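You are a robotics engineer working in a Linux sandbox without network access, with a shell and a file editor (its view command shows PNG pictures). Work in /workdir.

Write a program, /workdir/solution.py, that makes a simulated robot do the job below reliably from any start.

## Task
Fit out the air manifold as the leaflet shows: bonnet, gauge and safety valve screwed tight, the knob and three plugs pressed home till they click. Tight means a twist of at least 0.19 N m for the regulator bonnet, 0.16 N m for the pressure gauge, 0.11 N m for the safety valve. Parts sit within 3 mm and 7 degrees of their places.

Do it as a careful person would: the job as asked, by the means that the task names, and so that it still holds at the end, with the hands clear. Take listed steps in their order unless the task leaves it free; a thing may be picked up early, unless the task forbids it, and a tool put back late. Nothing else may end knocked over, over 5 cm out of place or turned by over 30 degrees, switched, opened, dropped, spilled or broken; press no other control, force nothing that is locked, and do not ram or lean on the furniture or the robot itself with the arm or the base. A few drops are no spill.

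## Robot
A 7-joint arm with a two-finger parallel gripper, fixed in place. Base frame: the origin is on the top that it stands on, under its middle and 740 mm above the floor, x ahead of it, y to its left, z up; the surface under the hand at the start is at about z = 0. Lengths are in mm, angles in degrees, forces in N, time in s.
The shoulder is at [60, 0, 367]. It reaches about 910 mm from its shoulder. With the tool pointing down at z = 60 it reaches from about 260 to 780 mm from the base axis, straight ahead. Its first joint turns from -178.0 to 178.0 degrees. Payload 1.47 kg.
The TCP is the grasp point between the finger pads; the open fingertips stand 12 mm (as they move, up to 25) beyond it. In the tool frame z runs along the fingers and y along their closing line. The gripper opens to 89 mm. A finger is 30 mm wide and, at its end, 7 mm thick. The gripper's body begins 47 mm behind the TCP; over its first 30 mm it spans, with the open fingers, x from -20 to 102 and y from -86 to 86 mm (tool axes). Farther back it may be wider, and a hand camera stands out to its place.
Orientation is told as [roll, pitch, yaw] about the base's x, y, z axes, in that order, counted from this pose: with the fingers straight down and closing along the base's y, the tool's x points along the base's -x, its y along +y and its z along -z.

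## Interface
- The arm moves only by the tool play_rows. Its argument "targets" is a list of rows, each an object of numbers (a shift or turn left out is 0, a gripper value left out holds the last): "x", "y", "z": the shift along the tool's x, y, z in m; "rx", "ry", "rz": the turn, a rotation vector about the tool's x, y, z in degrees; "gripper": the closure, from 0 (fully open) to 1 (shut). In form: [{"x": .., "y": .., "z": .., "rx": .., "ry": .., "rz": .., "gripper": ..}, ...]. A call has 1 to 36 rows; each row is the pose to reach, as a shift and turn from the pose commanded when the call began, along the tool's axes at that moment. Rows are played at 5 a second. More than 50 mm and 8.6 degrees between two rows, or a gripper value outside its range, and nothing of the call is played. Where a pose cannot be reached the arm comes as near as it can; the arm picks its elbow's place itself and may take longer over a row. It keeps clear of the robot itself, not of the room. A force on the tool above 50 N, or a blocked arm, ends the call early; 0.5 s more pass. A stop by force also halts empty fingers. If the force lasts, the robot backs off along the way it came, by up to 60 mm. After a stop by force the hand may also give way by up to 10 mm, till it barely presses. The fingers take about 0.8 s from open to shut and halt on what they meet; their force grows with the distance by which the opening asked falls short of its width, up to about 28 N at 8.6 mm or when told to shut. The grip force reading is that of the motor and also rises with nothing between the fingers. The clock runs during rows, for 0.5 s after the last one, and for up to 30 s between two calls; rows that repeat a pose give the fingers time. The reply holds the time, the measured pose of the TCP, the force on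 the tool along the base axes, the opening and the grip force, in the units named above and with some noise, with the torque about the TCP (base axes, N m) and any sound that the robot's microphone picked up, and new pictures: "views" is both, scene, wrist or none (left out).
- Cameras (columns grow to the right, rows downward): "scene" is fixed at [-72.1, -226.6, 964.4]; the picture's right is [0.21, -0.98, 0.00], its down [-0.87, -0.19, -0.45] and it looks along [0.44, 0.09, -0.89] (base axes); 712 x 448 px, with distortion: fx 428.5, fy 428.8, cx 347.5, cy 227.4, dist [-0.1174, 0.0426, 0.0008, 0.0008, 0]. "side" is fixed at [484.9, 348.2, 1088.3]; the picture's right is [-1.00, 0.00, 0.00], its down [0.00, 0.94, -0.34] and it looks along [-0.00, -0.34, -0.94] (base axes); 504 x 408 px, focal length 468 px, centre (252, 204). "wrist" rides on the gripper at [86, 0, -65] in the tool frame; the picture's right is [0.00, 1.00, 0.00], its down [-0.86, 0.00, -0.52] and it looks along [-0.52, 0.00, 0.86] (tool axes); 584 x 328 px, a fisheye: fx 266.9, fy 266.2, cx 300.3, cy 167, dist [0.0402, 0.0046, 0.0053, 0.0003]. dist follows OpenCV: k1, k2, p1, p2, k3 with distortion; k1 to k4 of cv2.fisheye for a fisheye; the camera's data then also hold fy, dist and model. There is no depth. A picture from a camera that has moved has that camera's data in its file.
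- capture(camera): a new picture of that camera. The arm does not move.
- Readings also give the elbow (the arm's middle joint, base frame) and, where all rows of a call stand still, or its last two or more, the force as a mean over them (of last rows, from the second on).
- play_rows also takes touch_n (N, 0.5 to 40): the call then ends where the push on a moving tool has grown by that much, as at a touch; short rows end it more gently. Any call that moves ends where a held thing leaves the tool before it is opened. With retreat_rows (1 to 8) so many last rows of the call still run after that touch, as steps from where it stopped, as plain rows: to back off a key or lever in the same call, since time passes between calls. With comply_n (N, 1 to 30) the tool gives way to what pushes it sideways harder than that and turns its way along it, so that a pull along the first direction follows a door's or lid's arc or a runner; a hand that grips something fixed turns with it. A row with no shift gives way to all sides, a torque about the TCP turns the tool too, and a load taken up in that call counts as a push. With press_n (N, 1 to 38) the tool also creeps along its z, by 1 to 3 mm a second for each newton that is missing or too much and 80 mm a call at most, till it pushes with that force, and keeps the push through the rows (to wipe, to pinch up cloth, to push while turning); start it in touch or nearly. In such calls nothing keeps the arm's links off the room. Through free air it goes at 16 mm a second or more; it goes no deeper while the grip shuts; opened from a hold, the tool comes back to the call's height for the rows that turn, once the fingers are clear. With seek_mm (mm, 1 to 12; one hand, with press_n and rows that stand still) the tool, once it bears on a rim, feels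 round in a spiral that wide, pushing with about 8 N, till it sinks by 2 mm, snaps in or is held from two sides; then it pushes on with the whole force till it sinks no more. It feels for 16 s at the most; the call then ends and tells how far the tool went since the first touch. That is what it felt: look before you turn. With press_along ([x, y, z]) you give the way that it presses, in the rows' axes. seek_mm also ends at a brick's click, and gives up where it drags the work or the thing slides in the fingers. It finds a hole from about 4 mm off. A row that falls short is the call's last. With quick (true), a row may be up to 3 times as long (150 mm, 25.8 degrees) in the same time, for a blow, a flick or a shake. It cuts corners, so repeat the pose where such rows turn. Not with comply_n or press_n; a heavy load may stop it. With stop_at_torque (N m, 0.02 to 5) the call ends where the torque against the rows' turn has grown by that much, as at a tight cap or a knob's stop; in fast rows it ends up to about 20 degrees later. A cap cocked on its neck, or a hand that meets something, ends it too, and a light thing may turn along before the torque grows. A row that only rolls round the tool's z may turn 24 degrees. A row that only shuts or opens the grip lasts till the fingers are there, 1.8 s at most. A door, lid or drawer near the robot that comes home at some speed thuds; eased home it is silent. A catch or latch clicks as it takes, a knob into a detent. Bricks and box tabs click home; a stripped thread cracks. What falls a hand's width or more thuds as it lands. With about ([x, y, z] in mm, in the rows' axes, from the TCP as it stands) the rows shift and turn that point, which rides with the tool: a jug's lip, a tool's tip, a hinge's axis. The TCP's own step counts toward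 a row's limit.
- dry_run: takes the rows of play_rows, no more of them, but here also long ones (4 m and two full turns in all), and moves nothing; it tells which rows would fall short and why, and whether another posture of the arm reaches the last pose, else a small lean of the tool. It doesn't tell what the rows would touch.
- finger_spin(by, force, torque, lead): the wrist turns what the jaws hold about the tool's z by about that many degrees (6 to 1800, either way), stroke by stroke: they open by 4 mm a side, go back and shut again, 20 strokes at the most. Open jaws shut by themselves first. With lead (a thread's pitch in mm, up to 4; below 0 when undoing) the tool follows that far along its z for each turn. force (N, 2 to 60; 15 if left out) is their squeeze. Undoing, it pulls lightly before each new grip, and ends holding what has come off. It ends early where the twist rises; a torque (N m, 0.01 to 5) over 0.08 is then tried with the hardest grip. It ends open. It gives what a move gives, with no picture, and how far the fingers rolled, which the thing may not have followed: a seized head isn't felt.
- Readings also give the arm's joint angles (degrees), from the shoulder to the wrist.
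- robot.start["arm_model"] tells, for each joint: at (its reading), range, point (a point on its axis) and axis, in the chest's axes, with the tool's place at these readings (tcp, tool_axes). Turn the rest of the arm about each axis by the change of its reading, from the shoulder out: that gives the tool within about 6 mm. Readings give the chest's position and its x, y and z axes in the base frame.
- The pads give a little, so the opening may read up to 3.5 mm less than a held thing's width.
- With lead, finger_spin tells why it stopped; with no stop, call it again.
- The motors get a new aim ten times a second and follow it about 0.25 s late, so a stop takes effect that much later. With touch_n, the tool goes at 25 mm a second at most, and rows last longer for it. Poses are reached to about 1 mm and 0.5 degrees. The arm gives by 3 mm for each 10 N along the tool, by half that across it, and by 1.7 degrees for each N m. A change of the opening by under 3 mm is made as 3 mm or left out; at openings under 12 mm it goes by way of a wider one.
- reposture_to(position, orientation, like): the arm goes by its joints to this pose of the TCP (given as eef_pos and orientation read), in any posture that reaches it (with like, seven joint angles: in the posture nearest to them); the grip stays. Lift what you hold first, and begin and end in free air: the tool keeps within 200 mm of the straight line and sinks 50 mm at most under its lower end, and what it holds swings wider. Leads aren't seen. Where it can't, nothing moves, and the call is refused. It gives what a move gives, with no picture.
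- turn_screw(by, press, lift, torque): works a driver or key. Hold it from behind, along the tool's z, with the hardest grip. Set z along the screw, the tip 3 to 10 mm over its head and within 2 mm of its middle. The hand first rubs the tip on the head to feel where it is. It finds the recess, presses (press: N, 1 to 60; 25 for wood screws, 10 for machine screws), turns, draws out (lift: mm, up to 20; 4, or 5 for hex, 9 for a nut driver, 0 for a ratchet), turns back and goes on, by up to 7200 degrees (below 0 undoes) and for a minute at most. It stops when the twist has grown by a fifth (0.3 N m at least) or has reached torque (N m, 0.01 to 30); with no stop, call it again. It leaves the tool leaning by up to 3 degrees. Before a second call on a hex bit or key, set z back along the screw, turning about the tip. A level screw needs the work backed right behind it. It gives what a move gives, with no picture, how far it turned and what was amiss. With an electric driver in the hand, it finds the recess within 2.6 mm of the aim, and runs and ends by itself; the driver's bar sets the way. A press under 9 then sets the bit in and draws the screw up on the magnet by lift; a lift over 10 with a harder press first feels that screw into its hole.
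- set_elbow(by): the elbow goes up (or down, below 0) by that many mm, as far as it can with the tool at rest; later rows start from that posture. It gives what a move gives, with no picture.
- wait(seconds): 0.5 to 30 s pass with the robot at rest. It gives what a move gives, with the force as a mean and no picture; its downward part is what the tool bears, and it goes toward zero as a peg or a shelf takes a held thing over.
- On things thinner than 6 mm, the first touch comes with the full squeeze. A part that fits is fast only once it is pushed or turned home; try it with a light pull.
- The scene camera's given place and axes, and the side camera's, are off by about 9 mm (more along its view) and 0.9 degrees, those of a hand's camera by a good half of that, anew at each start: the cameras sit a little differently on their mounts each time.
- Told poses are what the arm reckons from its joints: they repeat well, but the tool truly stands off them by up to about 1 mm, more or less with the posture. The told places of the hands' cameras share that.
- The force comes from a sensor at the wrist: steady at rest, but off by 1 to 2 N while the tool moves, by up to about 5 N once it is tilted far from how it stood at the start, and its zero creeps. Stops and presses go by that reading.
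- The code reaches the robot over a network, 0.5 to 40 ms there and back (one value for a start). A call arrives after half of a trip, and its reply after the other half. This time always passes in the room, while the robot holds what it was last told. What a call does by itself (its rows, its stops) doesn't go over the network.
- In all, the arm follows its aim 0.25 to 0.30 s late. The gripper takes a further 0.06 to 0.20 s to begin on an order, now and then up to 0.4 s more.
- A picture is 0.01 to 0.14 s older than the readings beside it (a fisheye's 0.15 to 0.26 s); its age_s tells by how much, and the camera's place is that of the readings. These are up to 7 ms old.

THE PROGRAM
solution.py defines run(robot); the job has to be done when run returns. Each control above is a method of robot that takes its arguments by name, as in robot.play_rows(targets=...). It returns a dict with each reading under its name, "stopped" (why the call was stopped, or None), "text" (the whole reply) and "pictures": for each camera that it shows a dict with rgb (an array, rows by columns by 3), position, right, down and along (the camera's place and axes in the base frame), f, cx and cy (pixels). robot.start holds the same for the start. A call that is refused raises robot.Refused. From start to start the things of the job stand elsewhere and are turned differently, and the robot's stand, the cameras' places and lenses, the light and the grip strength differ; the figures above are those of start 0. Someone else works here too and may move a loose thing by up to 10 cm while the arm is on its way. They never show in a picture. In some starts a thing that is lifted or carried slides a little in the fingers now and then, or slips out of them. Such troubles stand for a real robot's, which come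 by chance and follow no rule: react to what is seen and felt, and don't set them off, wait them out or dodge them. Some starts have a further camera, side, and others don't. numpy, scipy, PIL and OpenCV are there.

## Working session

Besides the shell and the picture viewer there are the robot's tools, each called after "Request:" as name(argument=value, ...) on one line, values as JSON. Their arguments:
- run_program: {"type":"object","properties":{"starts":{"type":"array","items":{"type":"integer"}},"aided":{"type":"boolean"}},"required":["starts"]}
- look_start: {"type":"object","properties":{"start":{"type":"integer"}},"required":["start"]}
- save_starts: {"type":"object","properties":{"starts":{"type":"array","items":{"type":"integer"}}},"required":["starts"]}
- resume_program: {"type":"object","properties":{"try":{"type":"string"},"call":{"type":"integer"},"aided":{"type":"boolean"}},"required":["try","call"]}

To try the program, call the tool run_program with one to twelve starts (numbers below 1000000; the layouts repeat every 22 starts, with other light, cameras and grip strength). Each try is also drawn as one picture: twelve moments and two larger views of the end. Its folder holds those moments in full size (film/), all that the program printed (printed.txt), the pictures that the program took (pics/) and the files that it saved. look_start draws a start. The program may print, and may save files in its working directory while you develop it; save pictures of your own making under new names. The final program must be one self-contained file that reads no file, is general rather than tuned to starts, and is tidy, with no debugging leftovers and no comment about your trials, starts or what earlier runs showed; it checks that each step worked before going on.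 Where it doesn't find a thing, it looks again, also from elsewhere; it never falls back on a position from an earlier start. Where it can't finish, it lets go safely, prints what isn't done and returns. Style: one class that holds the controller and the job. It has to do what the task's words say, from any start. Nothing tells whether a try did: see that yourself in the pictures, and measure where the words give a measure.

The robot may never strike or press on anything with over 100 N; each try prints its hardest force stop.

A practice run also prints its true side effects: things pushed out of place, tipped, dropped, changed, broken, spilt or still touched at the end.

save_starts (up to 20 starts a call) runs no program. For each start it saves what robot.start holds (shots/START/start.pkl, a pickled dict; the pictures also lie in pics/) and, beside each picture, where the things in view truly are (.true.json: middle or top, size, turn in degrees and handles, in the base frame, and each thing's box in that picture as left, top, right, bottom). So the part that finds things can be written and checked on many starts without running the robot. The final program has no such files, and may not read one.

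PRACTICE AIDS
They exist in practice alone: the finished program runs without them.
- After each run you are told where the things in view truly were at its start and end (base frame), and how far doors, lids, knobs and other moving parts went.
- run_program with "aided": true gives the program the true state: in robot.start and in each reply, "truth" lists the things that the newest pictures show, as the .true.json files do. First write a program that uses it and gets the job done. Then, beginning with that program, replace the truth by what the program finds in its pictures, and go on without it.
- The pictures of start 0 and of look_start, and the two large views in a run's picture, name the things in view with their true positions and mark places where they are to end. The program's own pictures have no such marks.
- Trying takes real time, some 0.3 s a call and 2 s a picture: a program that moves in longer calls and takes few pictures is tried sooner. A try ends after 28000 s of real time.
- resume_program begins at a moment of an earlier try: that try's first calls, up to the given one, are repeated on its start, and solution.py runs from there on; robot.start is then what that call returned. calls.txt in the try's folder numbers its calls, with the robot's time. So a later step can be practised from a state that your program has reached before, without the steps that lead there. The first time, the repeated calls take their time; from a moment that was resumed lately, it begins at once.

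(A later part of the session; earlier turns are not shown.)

```bash
cd /workdir; ls; wc -l src/*.py; tail -80 runs/017_start0/log.txt
```

```text
dev
mk.sh
pics
runs
shots
solution.py
src
start0
  213 src/a_geometry.py
  104 src/b_kit.py
  329 src/c_vision.py
   73 src/cc_grips.py
  304 src/d_motion.py
  144 src/e_scene.py
  137 src/f_plan.py
  208 src/g_hands.py
   90 src/h_job.py
 1602 total
#84-90 t135 inspect(<knob [431.  -48.7  10. ] ax[  0   0 100] m0.94>) -> <knob [430.9 -48.1  10. ] ax[  0   0 100] m0.86>
#90-90 t135 plan(<knob [430.9 -48.1  10. ] ax[  0   0 100] m0.86> None 100) -> (<grip sl10 w39.0 c8 tipH8> <at [431.7 -51.4  31.2] q[ -10   15    0  144   21   27 -134] op53.0 c6> <at [476.6  -2.7  31.2] q[  -3   21    0  135   16   31 -137] op53.0 c39>)
#92-94 t141 last_look -> ([ 0.3 -0.1  0. ] R)
    held w 38.0 TRUE [431.0, -48.0, 70.0] d[ 0.4 -0.6  0.1] tilt 0 expect tilt 0
#90-100 t149 take -> None
    held w 38.0 TRUE [475.0, 1.0, 70.0] d[0.3 0.3 0. ] tilt 0 expect tilt 0
#100-107 t159 put_down -> None
    TRUE [406.0, -177.0, 18.0] d[0.4 0.6 0. ] tilt 0
#107-113 t166 inspect(<poppet [ 406.7 -176.8   18. ] ax[  0   0 100] m0.93>) -> <poppet [ 406.4 -176.4   18. ] ax[  0   0 100] m0.71>
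#113-113 t166 plan(<poppet [ 406.4 -176.4   18. ] ax[  0   0 100] m0.71> [ 525.  -109.7   -0.2] 100) -> (<grip sl0 w12 c24 tipH28> <at [ 406.4 -176.4   52.9] q[ -27   11    0  146    0   23 -147] op26 c9> <final [ 525.  -109.7   74.7] q[ -13   21    0  127    0   32 -103] op26 c8>)
#115-117 t171 last_look -> ([-0.1 -0.2  0. ] R)
    held w 12.0 TRUE [406.0, -177.0, 78.0] d[ 0.3 -0.1 -0.2] tilt 1 expect tilt 0
#113-123 t179 take -> None
    held w 12.0 TRUE [525.0, -109.0, 90.0] d[ 0.3 -0.7 -0.6] tilt 1 expect tilt 0
    probe [ 525.  -109.7] dz -0.2 F [-0.1, -0.1, 0.7] True
#123-132 t193 put_in -> None
#132-137 t201 touch_top(<poppet [ 525.  -109.7   39.8] ax[  0   0 100] m0.00>) -> 0.31
poppet excess 0.3102802971105376
#107-138 t202 fit(poppet 0) -> None
    TRUE [567.0, 6.0, 13.0] d[0.  0.2 0. ] tilt 0
#138-144 t210 inspect(<piston [567.9   7.7  13. ] ax[  0   0 100] m0.67>) -> <piston [567.    6.2  13. ] ax[  0   0 100] m0.65>
#144-144 t210 plan(<piston [567.    6.2  13. ] ax[  0   0 100] m0.65> [ 525.  -109.7   -0.2] 100) -> (<grip sl0 w28 c5 tipH5> <at [567.    6.2  29.7] q[   1   30    0  120    0   30 -134] op42 c6> <final [ 525.  -109.7   75.5] q[ -13   21    0  127    0   32 -133] op42 c12>)
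#146-148 t217 last_look -> ([ 0.2 -0.1  0. ] R)
    held w 27.6 TRUE [566.0, 6.0, 73.0] d[0.9 0.  0.3] tilt 0 expect tilt 0
#144-154 t225 take -> None
    held w 27.6 TRUE [525.0, -109.0, 108.0] d[ 0.  -0.3  0.5] tilt 0 expect tilt 0
    probe [ 525.  -109.7] dz 0.7 F [0.1, 0.0, 0.5] True
#154-163 t239 put_in -> None
#163-168 t247 touch_top(<piston [ 525.  -109.7   58.8] ax[  0   0 100] m0.00>) -> 0.11
piston excess 0.11028029711053478
#138-169 t248 fit(piston 0) -> None
    TRUE [568.0, 90.0, 14.0] d[-0.9  0.4  0. ] tilt 0
#169-175 t256 inspect(<spring [567.3  90.8  14. ] ax[  0   0 100] m0.85>) -> <spring [567.1  90.4  14. ] ax[  0   0 100] m0.90>
#175-175 t256 plan(<spring [567.1  90.4  14. ] ax[  0   0 100] m0.90> [ 525.  -109.7   -0.2] 100) -> (<grip sl0 w20 c1 tipH7> <at [567.1  90.4  32. ] q[  10   31    0  118    0   31 -155] op34 c3> <final [ 525.  -109.7   93.7] q[ -13   19    0  127    0   35 -148] op34 c6>)
#177-179 t260 last_look -> ([0. 0. 0.] R)
    held w 20.5 TRUE [567.0, 90.0, 74.0] d[-0.3 -0.2 -0.3] tilt 0 expect tilt 0
#175-185 t268 take -> None
    held w 20.5 TRUE [525.0, -110.0, 126.0] d[-0.1  0.2 -0.7] tilt 0 expect tilt 0
    probe [ 525.  -109.7] dz -0.0 F [-0.1, -0.1, 0.7] True
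#185-194 t281 put_in -> None
#194-199 t289 touch_top(<spring [ 525.  -109.7   75.8] ax[  0   0 100] m0.00>) -> 0.11
spring excess 0.11028029711053478
#169-200 t290 fit(spring 0) -> None
    TRUE [720.0, -205.0, 9.0] d[-1.   0.4  0. ] tilt 0
#200-207 t300 inspect(<seat [ 719.4 -204.3    9. ] ax[  0   0 100] m0.92>) -> <seat [ 719.  -204.6    9. ] ax[  0   0 100] m0.77>
#207-207 t300 plan(<seat [ 719.  -204.6    9. ] ax[  0   0 100] m0.77> [ 525.  -109.7   -0.2] 100) -> (<grip sl0 w24 c6 tipH10> <at [ 719.  -204.6   34.9] q[ -17   62    0   60    0   58 -137] op38 c9> <final [ 525.  -109.7  115.7] q[-13  16   0 126   0  38 -58] op38 c25>)
#210-212 t310 last_look -> ([ 0.3 -0.2  0. ] R)
    held w 23.9 TRUE [719.0, -204.0, 69.0] d[ 0.3 -0.1 -0.3] tilt 0 expect tilt 0
#207-218 t318 take -> None
    held w 23.9 TRUE [525.0, -110.0, 140.0] d[-0.7  0.3 -0.2] tilt 0 expect tilt 0
    probe [ 525.  -109.7] dz -0.1 F [0.0, 0.0, 0.4] True
#218-228 t333 put_in -> None
#228-233 t340 touch_top(<seat [ 525.  -109.7   89.8] ax[  0   0 100] m0.00>) -> 0.31
seat excess 0.3102802971105376
#200-234 t342 fit(seat 0) -> None
    TRUE [842.0, -142.0, 21.0] d[ 0.1  0.6 -0. ] tilt 95
#234-241 t350 inspect(<bonnet [ 842.5 -140.7   21. ] ax[-56 -82  -9] m0.93>) -> <bonnet [ 842.1 -141.4   21. ] ax[-56 -82  -9] m0.69>
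#241-241 t350 plan(<bonnet [ 842.1 -141.4   21. ] ax[-56 -82  -9] m0.69> [ 525.  -109.7   -0.2] 100) -> (<grip sl60 w36 c34 tipH46> <at [ 828.4 -153.2   36.8] q[-17  71   0  53  47  41  71] op50 c8> <at [594.9 102.4  58. ] q[  -9   45    0  102   65   70 -145] op50 c54>)
#244-246 t360 last_look -> ([0.3 0.5 0. ] R)
    held w 36.8 TRUE [841.0, -142.0, 81.0] d[ 1.2  1.2 -0.5] tilt 95 expect tilt 95
#241-252 t369 take -> None
    held w 36.8 TRUE [595.0, 120.0, 103.0] d[-0.1  0.6 -1.1] tilt 0 expect tilt 0
#252-260 t384 put_down -> None
    TRUE [595.0, 120.0, 42.0] d[-0.3  0.3  0. ] tilt 0
#260-266 t391 inspect(<bonnet [594.9 120.3  42. ] ax[  0   0 100] m1.00>) -> <bonnet [594.7 120.3  42. ] ax[  0   0 100] m0.56>
#266-266 t391 plan(<bonnet [594.7 120.3  42. ] ax[  0   0 100] m0.56> [ 525.  -109.7   -0.2] 200) -> (<grip sl0 w36 c2 tipH50> <at [594.7 120.3  74.2] q[  13   30    0  110    0   40 -152] op50 c1> <final [ 525.  -109.7  116. ] q[ -13   12    0  125    0   43 -148] op50 c5>)
#268-270 t397 last_look -> ([0. 0. 0.] R)
#266 t404 take(<bonnet [594.7 120.3  42. ] ax[  0   0 100] m0.56> <grip sl0 w36 c2 tipH50> <at [594.7 120.3  74.2] q[  13   30    0  110    0   40 -152] op50 c1>) RAISED RuntimeError('the fingers closed on 38.0 mm, which is not the bonnet')
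#234 t404 fit(bonnet 0) RAISED RuntimeError('the fingers closed on 38.0 mm, which is not the bonnet')
Trying again: the fingers closed on 38.0 mm, which is not the bonnet.
    TRUE [595.0, 120.0, 42.0] d[-0.6  0.2 -1.1] tilt 0
#276-282 t414 inspect(<bonnet [594.7 120.3  42. ] ax[  0   0 100] m0.56>) -> <bonnet [594.4 120.2  40.9] ax[  0   0 100] m0.36>
#282 t414 plan(<bonnet [594.4 120.2  40.9] ax[  0   0 100] m0.36> [ 525.  -109.7   -0.2] 100) RAISED RuntimeError('no grip fits the bonnet')
#276 t414 fit(bonnet 0) RAISED RuntimeError('no grip fits the bonnet')
Trying again: no grip fits the bonnet.
    TRUE [595.0, 120.0, 42.0] d[-0.9  0.4 -1. ] tilt 0
#282-288 t429 inspect(<bonnet [594.4 120.2  40.9] ax[  0   0 100] m0.36>) -> <bonnet [594.1 120.4  41. ] ax[  0   0 100] m0.37>
#288 t429 plan(<bonnet [594.1 120.4  41. ] ax[  0   0 100] m0.37> [ 525.  -109.7   -0.2] 100) RAISED RuntimeError('no grip fits the bonnet')
#282 t429 fit(bonnet 0) RAISED RuntimeError('no grip fits the bonnet')
Trying again: no grip fits the bonnet.
```

```bash
cd /workdir; cat src/a_geometry.py src/b_kit.py
```

```text
"""Fit out the air manifold as its leaflet shows.

The hand camera is calibrated on the manifold itself. Each part is found by fitting its shape to
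the pictures, taken with a grip that is checked against a model of the bench, stood upright where
it lies, and then felt into its place. Lengths are in mm, angles in degrees, in the base frame.
"""
import contextlib
import functools
import itertools
from types import SimpleNamespace as Record

import cv2
import numpy as np
from scipy.ndimage import map_coordinates
from scipy.optimize import least_squares, minimize
from scipy.spatial.transform import Rotation

# ---------------------------------------------------------------------------------- geometry

EX, EY, UP = np.eye(3)
POINTING_DOWN = np.diag([-1.0, 1.0, -1.0])
RING = np.array([[np.cos(angle), np.sin(angle)] for angle in np.arange(20) * np.pi / 10])


def unit(vector):
    return np.asarray(vector, float) / np.linalg.norm(vector)


def heading(angle):
    return np.array([np.cos(np.radians(angle)), np.sin(np.radians(angle)), 0.0])


def bearing(vector):
    return np.degrees(np.arctan2(vector[1], vector[0]))


def turn(axis, angle):
    return cv2.Rodrigues(unit(axis) * np.radians(angle))[0]


def turn_vector(rotation):
    return Rotation.from_matrix(rotation).as_rotvec(degrees=True)


def turn_onto(start, end):
    """The least turn that takes one direction to another."""
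    return cv2.Rodrigues(unit(np.cross(start, end) + 1e-12) * np.arccos(np.clip(start @ end, -1, 1)))[0]


def frame_along(axis):
    """Any set of axes whose third one is the given direction."""
    x, y, z = axis
    first = unit([0, z, -y] if abs(x) < 0.9 else [-z, 0, x])
    return np.column_stack([first, np.array([[0, -z, y], [z, 0, -x], [-y, x, 0]]) @ first, axis])


def tool_axes(yaw, pitch=0.0, roll=0.0):
    """The tool pointing down with its camera towards yaw, rolled about that way, then pitched."""
    return turn(UP, yaw + 180) @ POINTING_DOWN @ turn(EX, roll) @ turn(EY, pitch)


def box(centre, size, axes=np.eye(3)):
    return np.r_[centre, np.divide(size, 2), 0, np.ravel(axes)]


def rod(start, end, radius):
    length = np.linalg.norm(np.subtract(end, start))
    axes = frame_along(unit(np.subtract(end, start)))
    return np.r_[np.add(start, end) / 2, radius, radius, length / 2, 1, axes.ravel()]


def clearance(points, solids, enough=30.0):
    """Each point's signed distance to the nearest solid, counted up to enough."""
    solids, gaps = np.asarray(solids), np.full(len(points), float(enough))
    extents = (np.abs(solids[:, 7:].reshape(-1, 3, 3)) * solids[:, None, 3:6]).sum(2) + enough
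    columns = np.ascontiguousarray(points.T)
    near = ((solids[:, :3] - extents < columns.max(1)) & (solids[:, :3] + extents > columns.min(1))).all(1)
    for solid, extent in zip(solids[near], extents[near]):
        close = np.flatnonzero((np.abs(columns - solid[:3, None]) < extent[:, None]).all(0))
        if len(close):
            local = np.abs(solid[7:].reshape(3, 3).T @ (columns[:, close] - solid[:3, None]))
            beyond = np.array([np.hypot(local[0], local[1]), local[2]]) - solid[4:6, None] if solid[6] \
                else local - solid[3:6, None]
            gap = np.sqrt((np.maximum(beyond, 0) ** 2).sum(0)) + np.minimum(beyond.max(0), 0)
            gaps[close] = np.minimum(gaps[close], gap)
    return gaps


def skin(low, high, step):
    """Points on the faces of a box."""
    lines = [np.linspace(a, b, int(np.ceil(abs(b - a) / step)) + 1) for a, b in zip(low, high)]
    grid = np.stack(np.meshgrid(*lines), -1).reshape(-1, 3)
    return grid[((grid == low) | (grid == high)).any(1)]


def outlines(solid, longest=70):
    """The solid cut into short pieces, each given by points whose convex hull it is."""
    counts = np.ceil(2 * solid[3:6] / longest).astype(int)
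    section = RING if solid[6] else np.array([[-1, -1], [-1, 1], [1, 1], [1, -1]])
    if solid[6]:
        counts[:2] = 1
    piece = np.vstack([np.c_[section, np.full(len(section), end)] for end in (-1, 1)])
    cells = 2 * np.indices(counts).reshape(3, -1).T + 1 - counts
    return solid[:3] + (cells[:, None] + piece) * solid[3:6] / counts @ solid[7:].reshape(3, 3).T


# ---------------------------------------------------------------------------------- the robot

SHOULDER = np.array([60.0, 0.0, 367.0])
UPPER_ARM, FOREARM = np.array([52.5, 0, 293]), np.array([-77.5, 0, 342.5])
WRIST_OFFSET, HAND_LENGTH = np.array([-76.0, 0, 97]), 149.9
FLANGE_TO_TOOL = np.diag([-1.0, -1.0, 1.0])
JOINT_LOW = np.array([-172, -112, -172, 2, -170, -90, -173])
JOINT_HIGH = np.array([172, 114, 172, 177, 170, 130, 173])
FULL_OPENING = 89.0
STAND = [box([-3, 40.5, 85], [274, 345, 30]), rod([0, 0, 0], [0, 0, 70], 122),
         rod([-105, 168, 100], [-105, 168, 1100], 30)]
COLUMN = rod([60, 0, 100], [60, 0, 430], 68)


def forward(joints):
    """The tool's position and axes, and the arm's line from the shoulder to the hand."""
    axes, line = np.eye(3), [SHOULDER]
    for index, angle in enumerate(np.radians(joints)):
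        c, s = np.cos(angle), np.sin(angle)
        axes = axes @ ([[c, 0, s], [0, 1, 0], [-s, 0, c]] if index % 2 else [[c, -s, 0], [s, c, 0], [0, 0, 1]])
        if index == 2:
            line += [SHOULDER + axes[:, 2] * UPPER_ARM[2], SHOULDER + axes @ UPPER_ARM]
        elif index == 3:
            line += [line[-1] + axes @ (FOREARM * [1, 0, 0.25]), line[-1] + axes @ FOREARM]
        elif index == 5:
            line += [line[-1] + axes @ (WRIST_OFFSET * EX), line[-1] + axes @ WRIST_OFFSET]
    return line[-1] + axes[:, 2] * HAND_LENGTH, axes @ FLANGE_TO_TOOL, np.array(line)


def postures(position, axes):
    """All elbow-up joint angles with the third joint at zero that give this pose of the tool."""
    flange = axes @ FLANGE_TO_TOOL
    upper, fore = np.linalg.norm(UPPER_ARM), np.linalg.norm(FOREARM)
    upper_bend, fore_bend = np.arctan2(*UPPER_ARM[::2]), np.arctan2(*FOREARM[::2])

    def solve(last):
        c, s = np.cos(last)[:, None], np.sin(last)[:, None]
        x, y, z = c * flange[:, 0] - s * flange[:, 1], s * flange[:, 0] + c * flange[:, 1], flange[:, 2]
        wrist = position - z * (HAND_LENGTH + WRIST_OFFSET[2]) - x * WRIST_OFFSET[0] - SHOULDER
        first, out = np.arctan2(wrist[:, 1], wrist[:, 0]), np.hypot(wrist[:, 0], wrist[:, 1])
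        cosine = (out ** 2 + wrist[:, 2] ** 2 - upper ** 2 - fore ** 2) / (2 * upper * fore)
        bend = np.arccos(np.where(np.abs(cosine) < 1, cosine, np.nan))
        lean = np.arctan2(out, wrist[:, 2]) - np.arctan2(fore * np.sin(bend), upper + fore * np.cos(bend))
        slope = lean + bend - fore_bend
        side = np.c_[-np.sin(first), np.cos(first), 0 * first]
        along = np.c_[np.cos(first) * np.sin(slope), np.sin(first) * np.sin(slope), np.cos(slope)]
        fifth = np.arctan2(-(y * np.cross(side, along)).sum(1), (y * side).sum(1))
        sixth = np.arctan2(-(x * along).sum(1), along @ z)
        second = lean - upper_bend
        return np.degrees(np.c_[first, second, 0 * first, slope - second, fifth, sixth, last]), (y * along).sum(1)

    trial = np.radians(np.arange(-175, 176, 2.5))
    miss = solve(trial)[1]
    at = np.flatnonzero(miss[:-1] * miss[1:] < 0)
    found, miss = solve(trial[at] + np.radians(2.5) * miss[at] / (miss[at] - miss[at + 1]))
    return list(found[(np.abs(miss) < 0.01) & (found > JOINT_LOW).all(1) & (found < JOINT_HIGH).all(1)])


def closure(opening):
    return float(np.clip(1 - opening / FULL_OPENING, 0, 1))


def fingertip(opening):
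    """How far the fingertips stand beyond the TCP."""
    return np.sqrt(55 ** 2 - (35.465 - (FULL_OPENING - opening) / 2) ** 2) - 30.04


def finger_boxes(opening):
    """Corners of the boxes that make up the finger on the tool's +y side."""
    y, z = opening / 2, fingertip(opening)
    return [([-15, y, z - 10], [15, y + 7, z]), ([-15, y, z - 42], [15, y + 8, z - 10]),
            ([-10, y + 8, z - 42], [10, y + 14, z - 10]), ([-15, y + 4, z - 54], [15, y + 18, z - 40]),
            ([-15, y + 10, z - 68], [15, y + 33, z - 52]), ([-13, 30, -95], [13, y / 1.5 + 58, z - 66])]


@functools.lru_cache(maxsize=None)
def hand_points(opening, step=5):
    """The hand's surface in the tool frame, and which of its points are on the fingers."""
    finger = np.vstack([skin(low, high, step * (1 if index < 3 else 2.5))
                        for index, (low, high) in enumerate(finger_boxes(opening))])
    body = np.vstack([skin(low, high, 3 * step) for low, high in [
        ([-25, -52, -85], [25, 52, -47]), ([-38, -48, -160], [38, 48, -85]), ([-58, -17, -121], [-35, 17, -82]),
        ([75, -13, -101], [99, 13, -67]), ([99, -13, -98], [113, 13, -80]), ([38, -10, -128], [90, 10, -95]),
        ([-15, -68, -200], [15, -45, -155])]])
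    points = np.vstack([finger, finger * [1, -1, 1], body])
    return points, (np.arange(len(points)) < 2 * len(finger)) & (points[:, 2] > fingertip(opening) - 43)


@functools.lru_cache(maxsize=None)
def closing_points(width, slack):
    """Like hand_points, for the hand both open by the slack and shut on the width."""
    (points, on_finger), (shut, on_shut) = hand_points(round(width + slack)), hand_points(round(width + 0.6))
    pads = shut[on_shut & (np.abs(shut[:, 1]) < width / 2 + 1)]
    return np.vstack([points, pads]), np.r_[on_finger, np.ones(len(pads), bool)]


def arm_gap(joints, hand, solids):
    """The least room between the arm's links and the solids, the hand or the arm's own column."""
    line = forward(joints)[2]
    upper, fore = np.linspace(line[0], line[1], 5), np.linspace(line[3], line[4], 6)
    wrist = np.array([line[4], line[5], line[6]])
    balls = np.vstack([upper[1:], line[2], fore, wrist])
    radii = np.r_[[65] * 5, [52] * 6, [50] * 3]
    own = [COLUMN, rod(line[0], line[1], 65)]
    return min((np.minimum(clearance(balls, solids, 100), balls[:, 2]) - radii).min(),
               clearance(wrist, own, 100).min() - 50,
               clearance(hand, own + [rod(line[3], fore[-2], 45)]).min())


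# ---------------------------------------------------------------------------------- the kit

# The manifold's frame: its origin is on the bench under the regulator boss, x runs along the body.
BODY_LENGTH, BODY_WIDTH, BODY_TOP, BODY_MIDDLE = 305, 54, 34, 122
BOSS_TOP, FITTING_TOP = 46, 62
GAUGE_PORT, VALVE_PORT, FITTINGS = 70, 130, (175, 215, 255)
# Round edges of the manifold as (x, z, radius).
RIMS = np.array([(0, BOSS_TOP, 16.4), (0, BOSS_TOP, 6.8), (GAUGE_PORT, BODY_TOP, 6.8), (VALVE_PORT, BODY_TOP, 6.8)]
                + [(x, FITTING_TOP, 11.2) for x in FITTINGS])

# Each part as round sections (from, to, radius, paint) along its axis, from its foot as it is fitted.
SECTIONS = {
    "poppet": [(0, 36, 6, "yellow")],
    "piston": [(0, 16, 14, "light"), (16, 26, 6, "light")],
    "spring": [(0, 28, 10, "green")],
    "seat": [(0, 9, 6.3, "grey"), (9, 18, 12, "grey")],
    "bonnet": [(0, 31, 22, "dark"), (31, 72, 18, "dark"), (72, 84, 5.7, "yellow")],
    "knob": [(0, 20, 19.5, "red")],
    "gauge": [(0, 10, 6, "yellow"), (10, 21, 8, "yellow"), (21, 40.5, 22, "dark"), (40.5, 41, 20.5, "light")],
    "valve": [(0, 10, 6, "yellow"), (10, 26.5, 11.5, "yellow"), (26.5, 46, 8, "yellow"), (46, 52, 9.5, "red")],
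    "plug": [(0, 16, 4, "grey"), (16, 39, 9, "yellow")],
}
# How the parts can come to rest: the rise of the axis above the level.
RESTS = {"poppet": (90, 0), "piston": (90, 0), "spring": (90, 0), "seat": (90, -90, 32, 0), "bonnet": (-5, 90),
         "knob": (90, 0), "gauge": (90, 37, 0, -90), "valve": (-4,), "plug": (0, -90)}
# The paints by which parts are found: the smallest patch in square mm, and what it may be.
TELLTALES = {"grey": (260, ("seat", "piston", "gauge", "bonnet")), "green": (100, ("spring",)),
             "red": (450, ("knob",)), "yellow": (65, ("poppet", "plug", "valve"))}
# The sections by which each part may be held.
HOLDS = {"poppet": (0,), "piston": (0,), "spring": (0,), "seat": (1, 0), "bonnet": (1,), "knob": (0,),
         "gauge": (2,), "valve": (1,), "plug": (1,)}
# The height of each part's foot where it misses its place, where it has gone in, and where it is home.
FEET = {"poppet": (46, 22, 22), "piston": (58, 46, 46), "spring": (72, 62, 62), "seat": (90, 81, 81),
        "bonnet": (46, 42, 34), "knob": (118, 112, 108), "gauge": (34, 30, 24), "valve": (34, 30, 24),
        "plug": (62, 54, 45.5)}
# The leaflet's steps, each with its place along the manifold.
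STEPS = [(kind, 0) for kind in ("poppet", "piston", "spring", "seat", "bonnet", "knob")] \
    + [("gauge", GAUGE_PORT), ("valve", VALVE_PORT)] + [("plug", x) for x in FITTINGS]
STACKED, PRESSED = ("poppet", "piston", "spring", "seat"), ("knob", "plug")
# The twist in N m at which each screwed part is tight, and the threads' pitch.
TIGHT, PITCH = {"bonnet": 0.19, "gauge": 0.16, "valve": 0.11}, 1.5
# These cannot be stood up for a new grip, so they go in from a slanted one.
SLENDER = ("valve", "plug")
# Where a part is tried round the middle of its place, nearest first.
PROBES = sorted((1.25 * (a * heading(0) + b * heading(60)) for a in range(-4, 5) for b in range(-4, 5) if abs(a + b) < 5),
                key=lambda offset: (np.linalg.norm(offset).round(1), bearing(offset) % 120, bearing(offset)))
BLOCK_SIZES = ((230, 50, 24), (200, 50, 18))
LEAFLET_WIDTH, LEAFLET_DEPTH, LEAFLET_HEIGHT = 420, 193, 266
# The kit's stretch of the bench in the manifold's frame: x from and to, y from and to towards the leaflet.
KIT_X, KIT_Y = (-460, 585), (-300, 345)


def length_of(kind):
    return SECTIONS[kind][-1][1]


def paint_of(kind):
    return next(paint for paint, (_, kinds) in TELLTALES.items() if kind in kinds)


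def part_at(kind, middle, axis):
    return Record(kind=kind, middle=np.array(middle, float), axis=np.array(axis, float))


def along(part, height):
    """The point on a part's axis so far from its foot."""
    return part.middle + part.axis * (height - length_of(part.kind) / 2)


def standing(kind, foot):
    return part_at(kind, foot + UP * length_of(kind) / 2, UP)


def resting(kind, spot, yaw, rise):
    """The part at rest on the bench with its middle over a spot."""
    axis = heading(yaw) * np.cos(np.radians(rise)) + UP * np.sin(np.radians(rise))
    low = min((end - length_of(kind) / 2) * axis[2] - radius * np.cos(np.radians(rise))
              for *ends, radius, _ in SECTIONS[kind] for end in ends)
    return part_at(kind, [spot[0], spot[1], -low], axis)


def part_solids(part):
    axes = frame_along(part.axis).ravel()
    return [np.r_[along(part, (a + b) / 2), radius, radius, (b - a) / 2, 1, axes] for a, b, radius, _ in SECTIONS[part.kind]]


def part_shapes(part):
    """The part's sections as (outline, paint)."""
    ring = RING @ frame_along(part.axis)[:, :2].T
    return [(np.vstack([along(part, a) + radius * ring, along(part, b) + radius * ring]), paint)
            for a, b, radius, paint in SECTIONS[part.kind]]


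def block_solid(size, x, y, yaw):
    return box([x, y, size[2] / 2], size, turn(UP, yaw))


def leaflet_face(x, y, yaw):
    """The printed face, given the middle of its lower edge and the way in which it leans back."""
    slope = LEAFLET_DEPTH * heading(yaw) + LEAFLET_HEIGHT * UP
    axes = np.column_stack([heading(yaw - 90), unit(slope), np.cross(heading(yaw - 90), unit(slope))])
    return box([x, y, 0] + slope / 2, [LEAFLET_WIDTH, np.linalg.norm(slope), 2], axes)
```

```bash
cd /workdir; cat src/cc_grips.py src/d_motion.py
```

```text
# ---------------------------------------------------------------------------------- grips

def pad_spot(down, bite, width, share=0.5):
    """A point part way along the pad's level section so far above its lowest corner, in the tool frame."""
    across, deep = unit([abs(down[0]) + 1e-9, down[2]])
    reach = share * min(30, bite / across)
    return np.array([np.copysign(15 - reach, down[0]), 0, fingertip(width) - (bite - reach * across) / deep])


def contact_length(held, start, end, width):
    """How much of a stretch of a held part's axis lies well between the pads."""
    x, _, z = along(held, np.arange(start + 0.25, end, 0.5)[:, None]).T
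    return 0.5 * np.count_nonzero((np.abs(x) < 14.3) & (z < fingertip(width) - 0.7) & (z > fingertip(width) - 34))


def grips_across(part):
    """Ways to hold a part by its sides: the tool's axes, the part in the tool frame, and a cost."""
    side = unit(np.cross(part.axis, UP)) if abs(part.axis[2]) < 0.9999 else EY
    frame = np.column_stack([np.cross(side, -part.axis), side, -part.axis])
    balance = (bulk_of(part) - along(part, 0)) @ part.axis
    for spin, slant in itertools.product(range(0, 360, 15), range(-150, 151, 10)):
        axes = frame @ turn(UP, spin) @ turn(EY, slant)
        down, axis = -axes[2], axes.T @ part.axis
        if down[2] < 0.45:
            continue
        for start, end, radius, _ in (SECTIONS[part.kind][index] for index in HOLDS[part.kind]):
            for height in np.arange(start - 10, end + 11, 2 if end - start < 30 else 3):
                room = along(part, height)[2] - 1.6 - abs(down[1]) * (radius + 11)
                bite = min(7 + 4 * np.hypot(*part.axis[:2]), np.floor(2 * room / np.hypot(down[0], down[2])) / 2)
                if bite < 3:
                    continue
                spot = pad_spot(down, bite, 2 * radius, 0.75 if part.axis[2] < -0.9 else 0.5)
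                held = part_at(part.kind, spot + axis * (length_of(part.kind) / 2 - height), axis)
                contact = contact_length(held, start, end, 2 * radius)
                if contact >= 4:
                    cost = 0.3 * np.degrees(np.arccos(min(1, down[2]))) + 40 * abs(down[1]) + 3 * max(0, 6 - bite) \
                        + 7 * max(0, min(10, 0.75 * (end - start)) - contact) + 0.5 * max(0, 20 - contact) \
                        + 2 * max(0, 3 - room + bite) * abs(part.axis[2]) + 0.1 * (end - height) \
                        + 0.5 * np.linalg.norm(np.cross(part.axis, UP)) * abs(height - balance)
                    yield Record(axes=axes, held=held, width=2 * radius, slant=slant, cost=cost)


def grips_lengthwise(part):
    """Ways to hold a lying part by its ends, for one that lies too close beside something."""
    if abs(part.axis[2]) > 0.6 or length_of(part.kind) > FULL_OPENING - 20:
        return
    outline = np.vstack([shape for shape, _ in part_shapes(part)]) - part.middle
    for side, skew, pitch in itertools.product((90, -90), range(-35, 36, 7), (0, 20, -20, 40)):
        axes = tool_axes(bearing(part.axis) + side + skew, pitch)
        low, high = outline[np.argmin(outline @ axes[:, 1])], outline[np.argmax(outline @ axes[:, 1])]
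        width = np.ceil((high - low) @ axes[:, 1])
        for shift in range(-10, 11, 2) if pitch == 0 else [0]:
            spot = pad_spot(-axes[2], min(part.middle[2] - 2, 11), width) + shift * EX - (low + high) @ axes[:, 1] / 2 * EY
            held = part_at(part.kind, spot, axes.T @ part.axis)
            ends = max(abs(along(held, end)[0]) for end in (0, length_of(part.kind)))
            if ends < 14.5:
                yield Record(axes=axes, held=held, width=width, slant=None, cost=35 + 0.5 * (abs(pitch) + abs(skew)) + ends)


def clear_of_hand(grip):
    """Whether a held part touches the hand nowhere but at the pads."""
    points, on_finger = closing_points(grip.width, 10)
    return (clearance(points, part_solids(grip.held)) > np.where(on_finger, -0.05, 4)).all()


def pitches_for(grip, rise):
    """The tool's axes, short of a turn about the vertical, that give a held part this rise."""
    if grip.slant is None:
        return [grip.axes] if abs(rise) < 45 else []
    pitches = {grip.slant + side * (90 - rise) for side in (1, -1)}
    return [tool_axes(0, pitch) for pitch in pitches if abs(pitch) < 63]



class NoWay(RuntimeError):
    """The arm has no safe way to do something; nothing has moved."""


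class ManifoldFitter:
    """Controls the arm and fits out the manifold. A step that fails raises RuntimeError."""

    def __init__(self, robot):
        self.robot = robot
        self.read(robot.start)
        self.position, self.axes = self.measured
        picture = robot.start["pictures"]["wrist"]
        camera = self.picture_axes(picture)
        self.told_mount = camera.T @ (picture["position"] - self.position), self.axes.T @ camera
        self.mount_error = np.zeros(6)
        self.origin = self.yaw = None
        self.side = None
        self.leaflet, self.bounds, self.blocks, self.loose, self.fitted = [], [], [], [], []
        self.hold = self.way_out = None
        self.views, self.bad_grips = [], []

    # ------------------------------------------------------------------------------ moving

    def read(self, reply):
        self.reply = reply
        self.measured = (np.array(reply["eef_pos"], float),
                         Rotation.from_euler("xyz", reply["orientation"], degrees=True).as_matrix() @ POINTING_DOWN)
        self.joints = np.array(reply["joint angles"], float)
        self.opening = float(reply["grip_width"])
        return reply

    def rows_to(self, poses):
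        rows = []
        for position, axes in poses:
            values = np.r_[self.axes.T @ (position - self.position) / 1000, turn_vector(self.axes.T @ axes)]
            rows.append(dict(zip(("x", "y", "z", "rx", "ry", "rz"), values.tolist())))
        return rows

    def play(self, poses, opening=None, **options):
        """Plays one row for each pose and tells why it stopped."""
        rows = self.rows_to(poses)
        if opening is not None:
            rows[0]["gripper"] = closure(opening)
        return self.send(rows, *poses[-1], **options)

    def send(self, rows, position, axes, **options):
        """Plays rows that end at this pose, keeps track of the commanded pose and tells why it stopped."""
        stopped = self.read(self.robot.play_rows(targets=rows, **options))["stopped"] or ""
        if "on the row's line" in stopped:
            way = unit(position - self.position)
            self.position, self.axes = self.position + way * (way @ (self.measured[0] - self.position)), axes
        elif stopped:
            self.position, self.axes = self.measured
        elif np.linalg.norm(self.measured[0] - position) > 15 or "out of reach" in self.reply["text"] \
                or "would meet" in self.reply["text"]:
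            self.position, self.axes = self.measured
            raise RuntimeError("the arm fell short")
        else:
            self.position, self.axes = position, axes
        return stopped

    def line_to(self, position, axes, step):
        swing = turn_vector(self.axes.T @ axes)
        count = int(max(1, np.ceil(np.linalg.norm(position - self.position) / step), np.ceil(np.linalg.norm(swing) / 8)))
        return [(self.position + (position - self.position) * part,
                 self.axes @ Rotation.from_rotvec(swing * part, degrees=True).as_matrix())
                for part in np.arange(1, count + 1) / count]

    def move(self, position, axes=None, step=30, opening=None):
        """Goes in a straight line through free air."""
        poses = self.line_to(position, self.axes if axes is None else axes, step)
        for first in range(0, len(poses), 36):
            stopped = self.play(poses[first:first + 36], opening)
            if stopped:
                raise RuntimeError(stopped)

    def feel(self, position, force, step=5):
        """Goes slowly in a straight line and tells whether it touched something on the way."""
        stopped = self.play(self.line_to(position, self.axes, step)[:36], touch_n=force)
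        if stopped and "as much as was asked" not in stopped:
            raise RuntimeError(stopped)
        return bool(stopped)

    def grip(self, opening):
        self.play([(self.position, self.axes)], opening)

    def solids(self, but=None):
        """Everything known to stand on the bench; all below the leaflet's top till that is found."""
        if not self.leaflet:
            return STAND + [box([0, 0, 0], [4000, 4000, 2 * LEAFLET_HEIGHT])]
        parts = [solid for part in self.loose + self.fitted if part is not but for solid in part_solids(part)]
        return STAND + self.manifold_solids() + self.leaflet + self.bounds + self.blocks + parts

    def manifold_solids(self):
        axes = turn(UP, self.yaw)
        return [box(self.at(BODY_MIDDLE, 0, BODY_TOP / 2), [BODY_LENGTH, BODY_WIDTH, BODY_TOP], axes),
                box(self.at(BODY_MIDDLE, 0, 5), [BODY_LENGTH + 44, 22, 10], axes)] + \
            [rod(self.at(x, 0, 0), self.at(x, 0, z), radius) for x, z, radius in RIMS[[0, 4, 5, 6]]]

    def at(self, x, y, z):
        """A point given in the manifold's frame."""
        return self.origin + turn(UP, self.yaw) @ np.array([x, y, z], float)

    def free_air(self, joints, solids):
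        """The least room round the arm, the hand and what it holds in this posture."""
        position, axes, _ = forward(joints)
        points = hand_points(round(self.opening), 10)[0]
        if self.hold:
            points = np.vstack([points] + [shape[::2] for shape, _ in part_shapes(self.hold.held)])
        points = position + points @ axes.T
        return min(points[:, 2].min(), clearance(points, solids).min(), arm_gap(joints, points, solids))

    def route_to(self, goal):
        """Postures, from the present one to the goal, between which the joints can turn in step."""
        solids, start = self.solids(), self.joints
        ends = [(end, self.free_air(end, solids) - 3) for end in (start, goal)]

        @functools.lru_cache(maxsize=None)
        def clear(a, b):
            line = np.linspace(a, b, int(np.abs(np.subtract(b, a)).max() / 2.5) + 3)[1:]
            return all(self.free_air(joints, solids) >= min([22] + [gap + np.abs(joints - end).max() / 3 for end, gap in ends])
                       for joints in itertools.chain(line[::5], line))

        def escapes(joints):
            position, axes, _ = forward(joints)
            lifted = [other for way in (UP, -axes[:, 2]) for length in (60, 150)
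                      for other in postures(position + way * length, axes) if np.abs(other - joints).max() < 60]
            hubs = [np.array([joints[0], lean, 0, bend, 0, 180 - lean - bend, joints[6]]) for lean, bend in ((-5, 105), (-35, 120))]
            return [[]] + [[other] for other in lifted] + [[joints + share * (hub - joints)] for hub in hubs for share in (0.3, 0.6, 1)] \
                + [[other, hub] for other in lifted[:1] + lifted[-1:] for hub in hubs]

        routes = [[start, *out, *back[::-1], goal] for out, back in itertools.product(escapes(start), escapes(goal))]
        for route in sorted(routes, key=lambda route: (np.abs(np.diff(route, axis=0))[:, :6].max(1) + 15).sum()):
            legs = [(tuple(a), tuple(b)) for a, b in zip(route, route[1:])]
            if all(clear(*leg) for leg in [legs[0], legs[-1], *legs]):
                return route
        return None

    def travel(self, route):
        """Follows a route of postures."""
        for a, b in zip(route, route[1:]):
            legs = int(np.ceil(np.abs((b - a) / [60, 60, 60, 60, 100, 100, 120]).max()))
            for joints in np.linspace(a, b, max(legs, 1) + 1)[1:]:
                self.reposture(joints)

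    def reposture(self, joints):
        position, axes, _ = forward(joints)
        orientation = Rotation.from_matrix(axes @ POINTING_DOWN).as_euler("xyz", degrees=True)
        try:
            reply = self.robot.reposture_to(position=position.tolist(), orientation=orientation.tolist(),
                                            like=joints.tolist())
        except self.robot.Refused:
            for between in np.linspace(self.joints, joints, int(np.abs(joints - self.joints).max() / 20) + 2)[1:]:
                self.move(*forward(between)[:2], step=45)
            return
        self.position, self.axes = position, axes
        if self.read(reply)["stopped"]:
            self.position, self.axes = self.measured
            raise RuntimeError(reply["stopped"])

    def effort(self, joints):
        """How far and how awkward a posture is, in degrees."""
        return np.abs((joints - self.joints) * [1, 1, 0, 1, 1, 1, 0.7]).max() + self.strain(joints)

    @staticmethod
    def strain(joints):
        return max(0, abs(joints[4]) - 90) + 2 * max(0, 15 - abs(joints[5])) + 2 * max(0, abs(joints[6]) - 155) \
            + 2 * max(0, 30 - joints[3]) + 2 * max(0, joints[3] - 165) + 20 * (joints[5] < 0)

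    # ------------------------------------------------------------------------------ looking

    @staticmethod
    def picture_axes(picture):
        return Rotation.from_matrix(np.column_stack([picture[key] for key in ("right", "down", "along")])).as_matrix()

    def aim(self, view, mount_error):
        """Sets a hand camera's view to where the camera truly was."""
        view.origin = view.told[0] + view.told[1] @ mount_error[:3]
        view.axes = view.told[1] @ cv2.Rodrigues(np.radians(mount_error[3:]))[0]

    def make_view(self, picture, on_hand):
        axes = self.picture_axes(picture)
        view = Record(rgb=np.asarray(picture["rgb"]), origin=np.array(picture["position"], float), axes=axes,
                      focal=np.array([picture["f"], picture.get("fy", picture["f"])]),
                      centre=np.array([picture["cx"], picture["cy"]]), dist=picture.get("dist", np.zeros(5)),
                      fisheye=picture.get("model") == "fisheye",
                      tool=self.measured, joints=self.joints, opening=self.opening)
        if on_hand:
            view.told = self.measured[0] + axes @ self.told_mount[0], axes
            self.aim(view, self.mount_error)
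        view.hidden = hidden_pixels(view, 4 if self.mount_error.any() or not on_hand else 22)
        view.tones = tones(view)
        view.paints = paints(view)
        return view

    def snap(self):
        """Takes a picture with the hand camera once the arm is at rest."""
        self.read(self.robot.wait(seconds=0.5))
        self.views.append(self.make_view(self.robot.capture(camera="wrist")["pictures"]["wrist"], True))
        return self.views[-1]

    def look(self, target, distance, lean=0, towards=None, spin=None, half_turns=True):
        """Looks at a point, as nearly as it can leaning so far towards a bearing and spun to another."""
        solids, options = self.solids(), []
        screens = STAND + [COLUMN] + self.leaflet + [solid for part in self.fitted for solid in part_solids(part)]
        offset, mount = self.told_mount[0] + self.mount_error[:3], self.told_mount[1]
        for tilt, way, roll, extra in itertools.product((0, 15, 30, 45), range(0, 360, 45), range(0, 360, 30), (0, 60, 130)):
            if tilt == 0 and way:
                continue
            along = turn(heading(way - 90), tilt) @ -UP
            down = unit(heading(roll + (spin or 0)) - along * (along @ heading(roll + (spin or 0))))
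            camera = np.column_stack([np.cross(down, along), down, along])
            wished = turn(heading((towards or 0) - 90), lean) @ -UP
            period = 180 if half_turns else 360
            cost = 5 * np.degrees(np.arccos(min(1, along @ wished))) + 2 * extra \
                + (0 if spin is None else 3 * min(roll % period, -roll % period))
            options.append((cost, target - along * (distance + extra) - camera @ offset, camera @ mount.T, along))
        options.sort(key=lambda option: option[0])
        found = []
        for cost, position, axes, along in options:
            if found and cost > min(found, key=lambda entry: entry[0])[0]:
                break
            sight = target - along * np.linspace(40, distance, 12)[:, None]
            for joints in postures(position, axes):
                if self.free_air(joints, solids) > 20 and clearance(sight, screens).min() > 5:
                    found.append((cost + self.effort(joints), joints))
        for _, joints in sorted(found, key=lambda entry: entry[0])[:6]:
            route = self.route_to(joints)
            if route:
                self.travel(route)
                return self.snap()
        raise NoWay("there is no way to look there")

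    def find_manifold(self):
        """Finds the blue body from above, and which of its ends has the brass boss."""
        views = [self.make_view(picture, name == "wrist") for name, picture in self.robot.start["pictures"].items()]
        grid = level_grid([350, 0], 650, 6.0, BODY_TOP)
        evidence = np.sum([sample(view.paints["blue"], project(view, grid)).clip(-0.3, 1) for view in views], 0)
        first = find_slab(evidence.clip(-1, 1), grid, BODY_LENGTH, BODY_WIDTH)[1:]
        self.move(self.position + UP * max(10, LEAFLET_HEIGHT + 70 - self.position[2]), opening=FULL_OPENING)
        for middle, yaw in [first] + [(450 * heading(way), way + 90) for way in (0, 45, -45, 90, -90)]:
            for _ in range(3):
                view = self.look(middle, 430, spin=yaw + 90)
                grid = level_grid(middle, 330, 3.0, BODY_TOP - 6)
                score, seen, yaw = find_slab(sample(view.paints["blue"], project(view, grid)), grid, BODY_LENGTH, BODY_WIDTH)
                if score < 0.25:
                    break
                settled, middle = np.linalg.norm(seen - middle) < 90, seen
                if settled and score > 0.5:
                    ends = [level_grid(middle + BODY_MIDDLE * heading(yaw + end), 15, 2.0, BOSS_TOP) for end in (180, 0)]
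                    brass = [np.percentile(sample(view.tones[..., 2], project(view, end)), 80) for end in ends]
                    self.yaw = yaw + 180 * (brass[1] > brass[0])
                    self.origin = middle - BODY_MIDDLE * heading(self.yaw)
                    return
        raise RuntimeError("the manifold was not found")

    def adjust(self, marks, softness):
        """Fits the camera's mounting and the manifold's place to marks; returns their median miss."""
        def misses(values):
            points = rim_points(values[6:9], values[9])
            terms = [values[:3] / 7, values[3:6] / 0.5, values[8:9] * 3]
            for view, pixels, normals, seen in marks:
                self.aim(view, values[:6])
                terms.append(((project(view, points) - pixels) * normals).sum(-1)[seen] / softness)
            return np.concatenate(terms)

        def loss(squares):
            soft = np.array([np.log1p(squares), 1 / (1 + squares), -1 / (1 + squares) ** 2]) * 0.2
            soft[:, :7] = [squares[:7], np.ones(7), np.zeros(7)]
            return soft

        result = least_squares(misses, np.r_[self.mount_error, self.origin, self.yaw], loss=loss)
        self.mount_error, self.origin, self.yaw = result.x[:6], result.x[6:9], result.x[9]
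        for view in self.views:
            self.aim(view, self.mount_error)
        return np.median(np.abs(result.fun[7:])) * softness

    def calibrate_on(self, views):
        """Calibrates on these views of the manifold; returns the rims' median miss in pixels."""
        marks = []
        for view in views:
            pixels = match_rims(view, project(view, rim_points(self.origin, self.yaw)), 24)
            marks.append((view, *snap_rims(view, pixels, 2.5)))
            self.adjust(marks, 1.5)
        for reach in (4, 2.5, 1.5, 1.5):
            points = rim_points(self.origin, self.yaw)
            miss = self.adjust([(view, *snap_rims(view, project(view, points), reach)) for view in views], reach / 4)
        for view in self.views:
            view.hidden = hidden_pixels(view, 4)
        return miss

    def calibrate(self):
        """Looks at the manifold from several sides to learn its place and the camera's mounting."""
        views = []
        for distance in (215, 250):
            for x, lean, towards, spin in [(122, 0, 0, 90), (122, 0, 0, -90), (215, 15, 0, 0), (215, 30, 90, -90),
                                           (122, 30, -90, 90), (30, 30, 180, 180), (30, 0, 0, 30)]:
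                views.append(self.look(self.at(x, 0, 45), distance, lean, self.yaw + towards, self.yaw + spin, False))
            if self.calibrate_on(views) < 0.5:
                return
        raise RuntimeError("the hand camera could not be calibrated")
```

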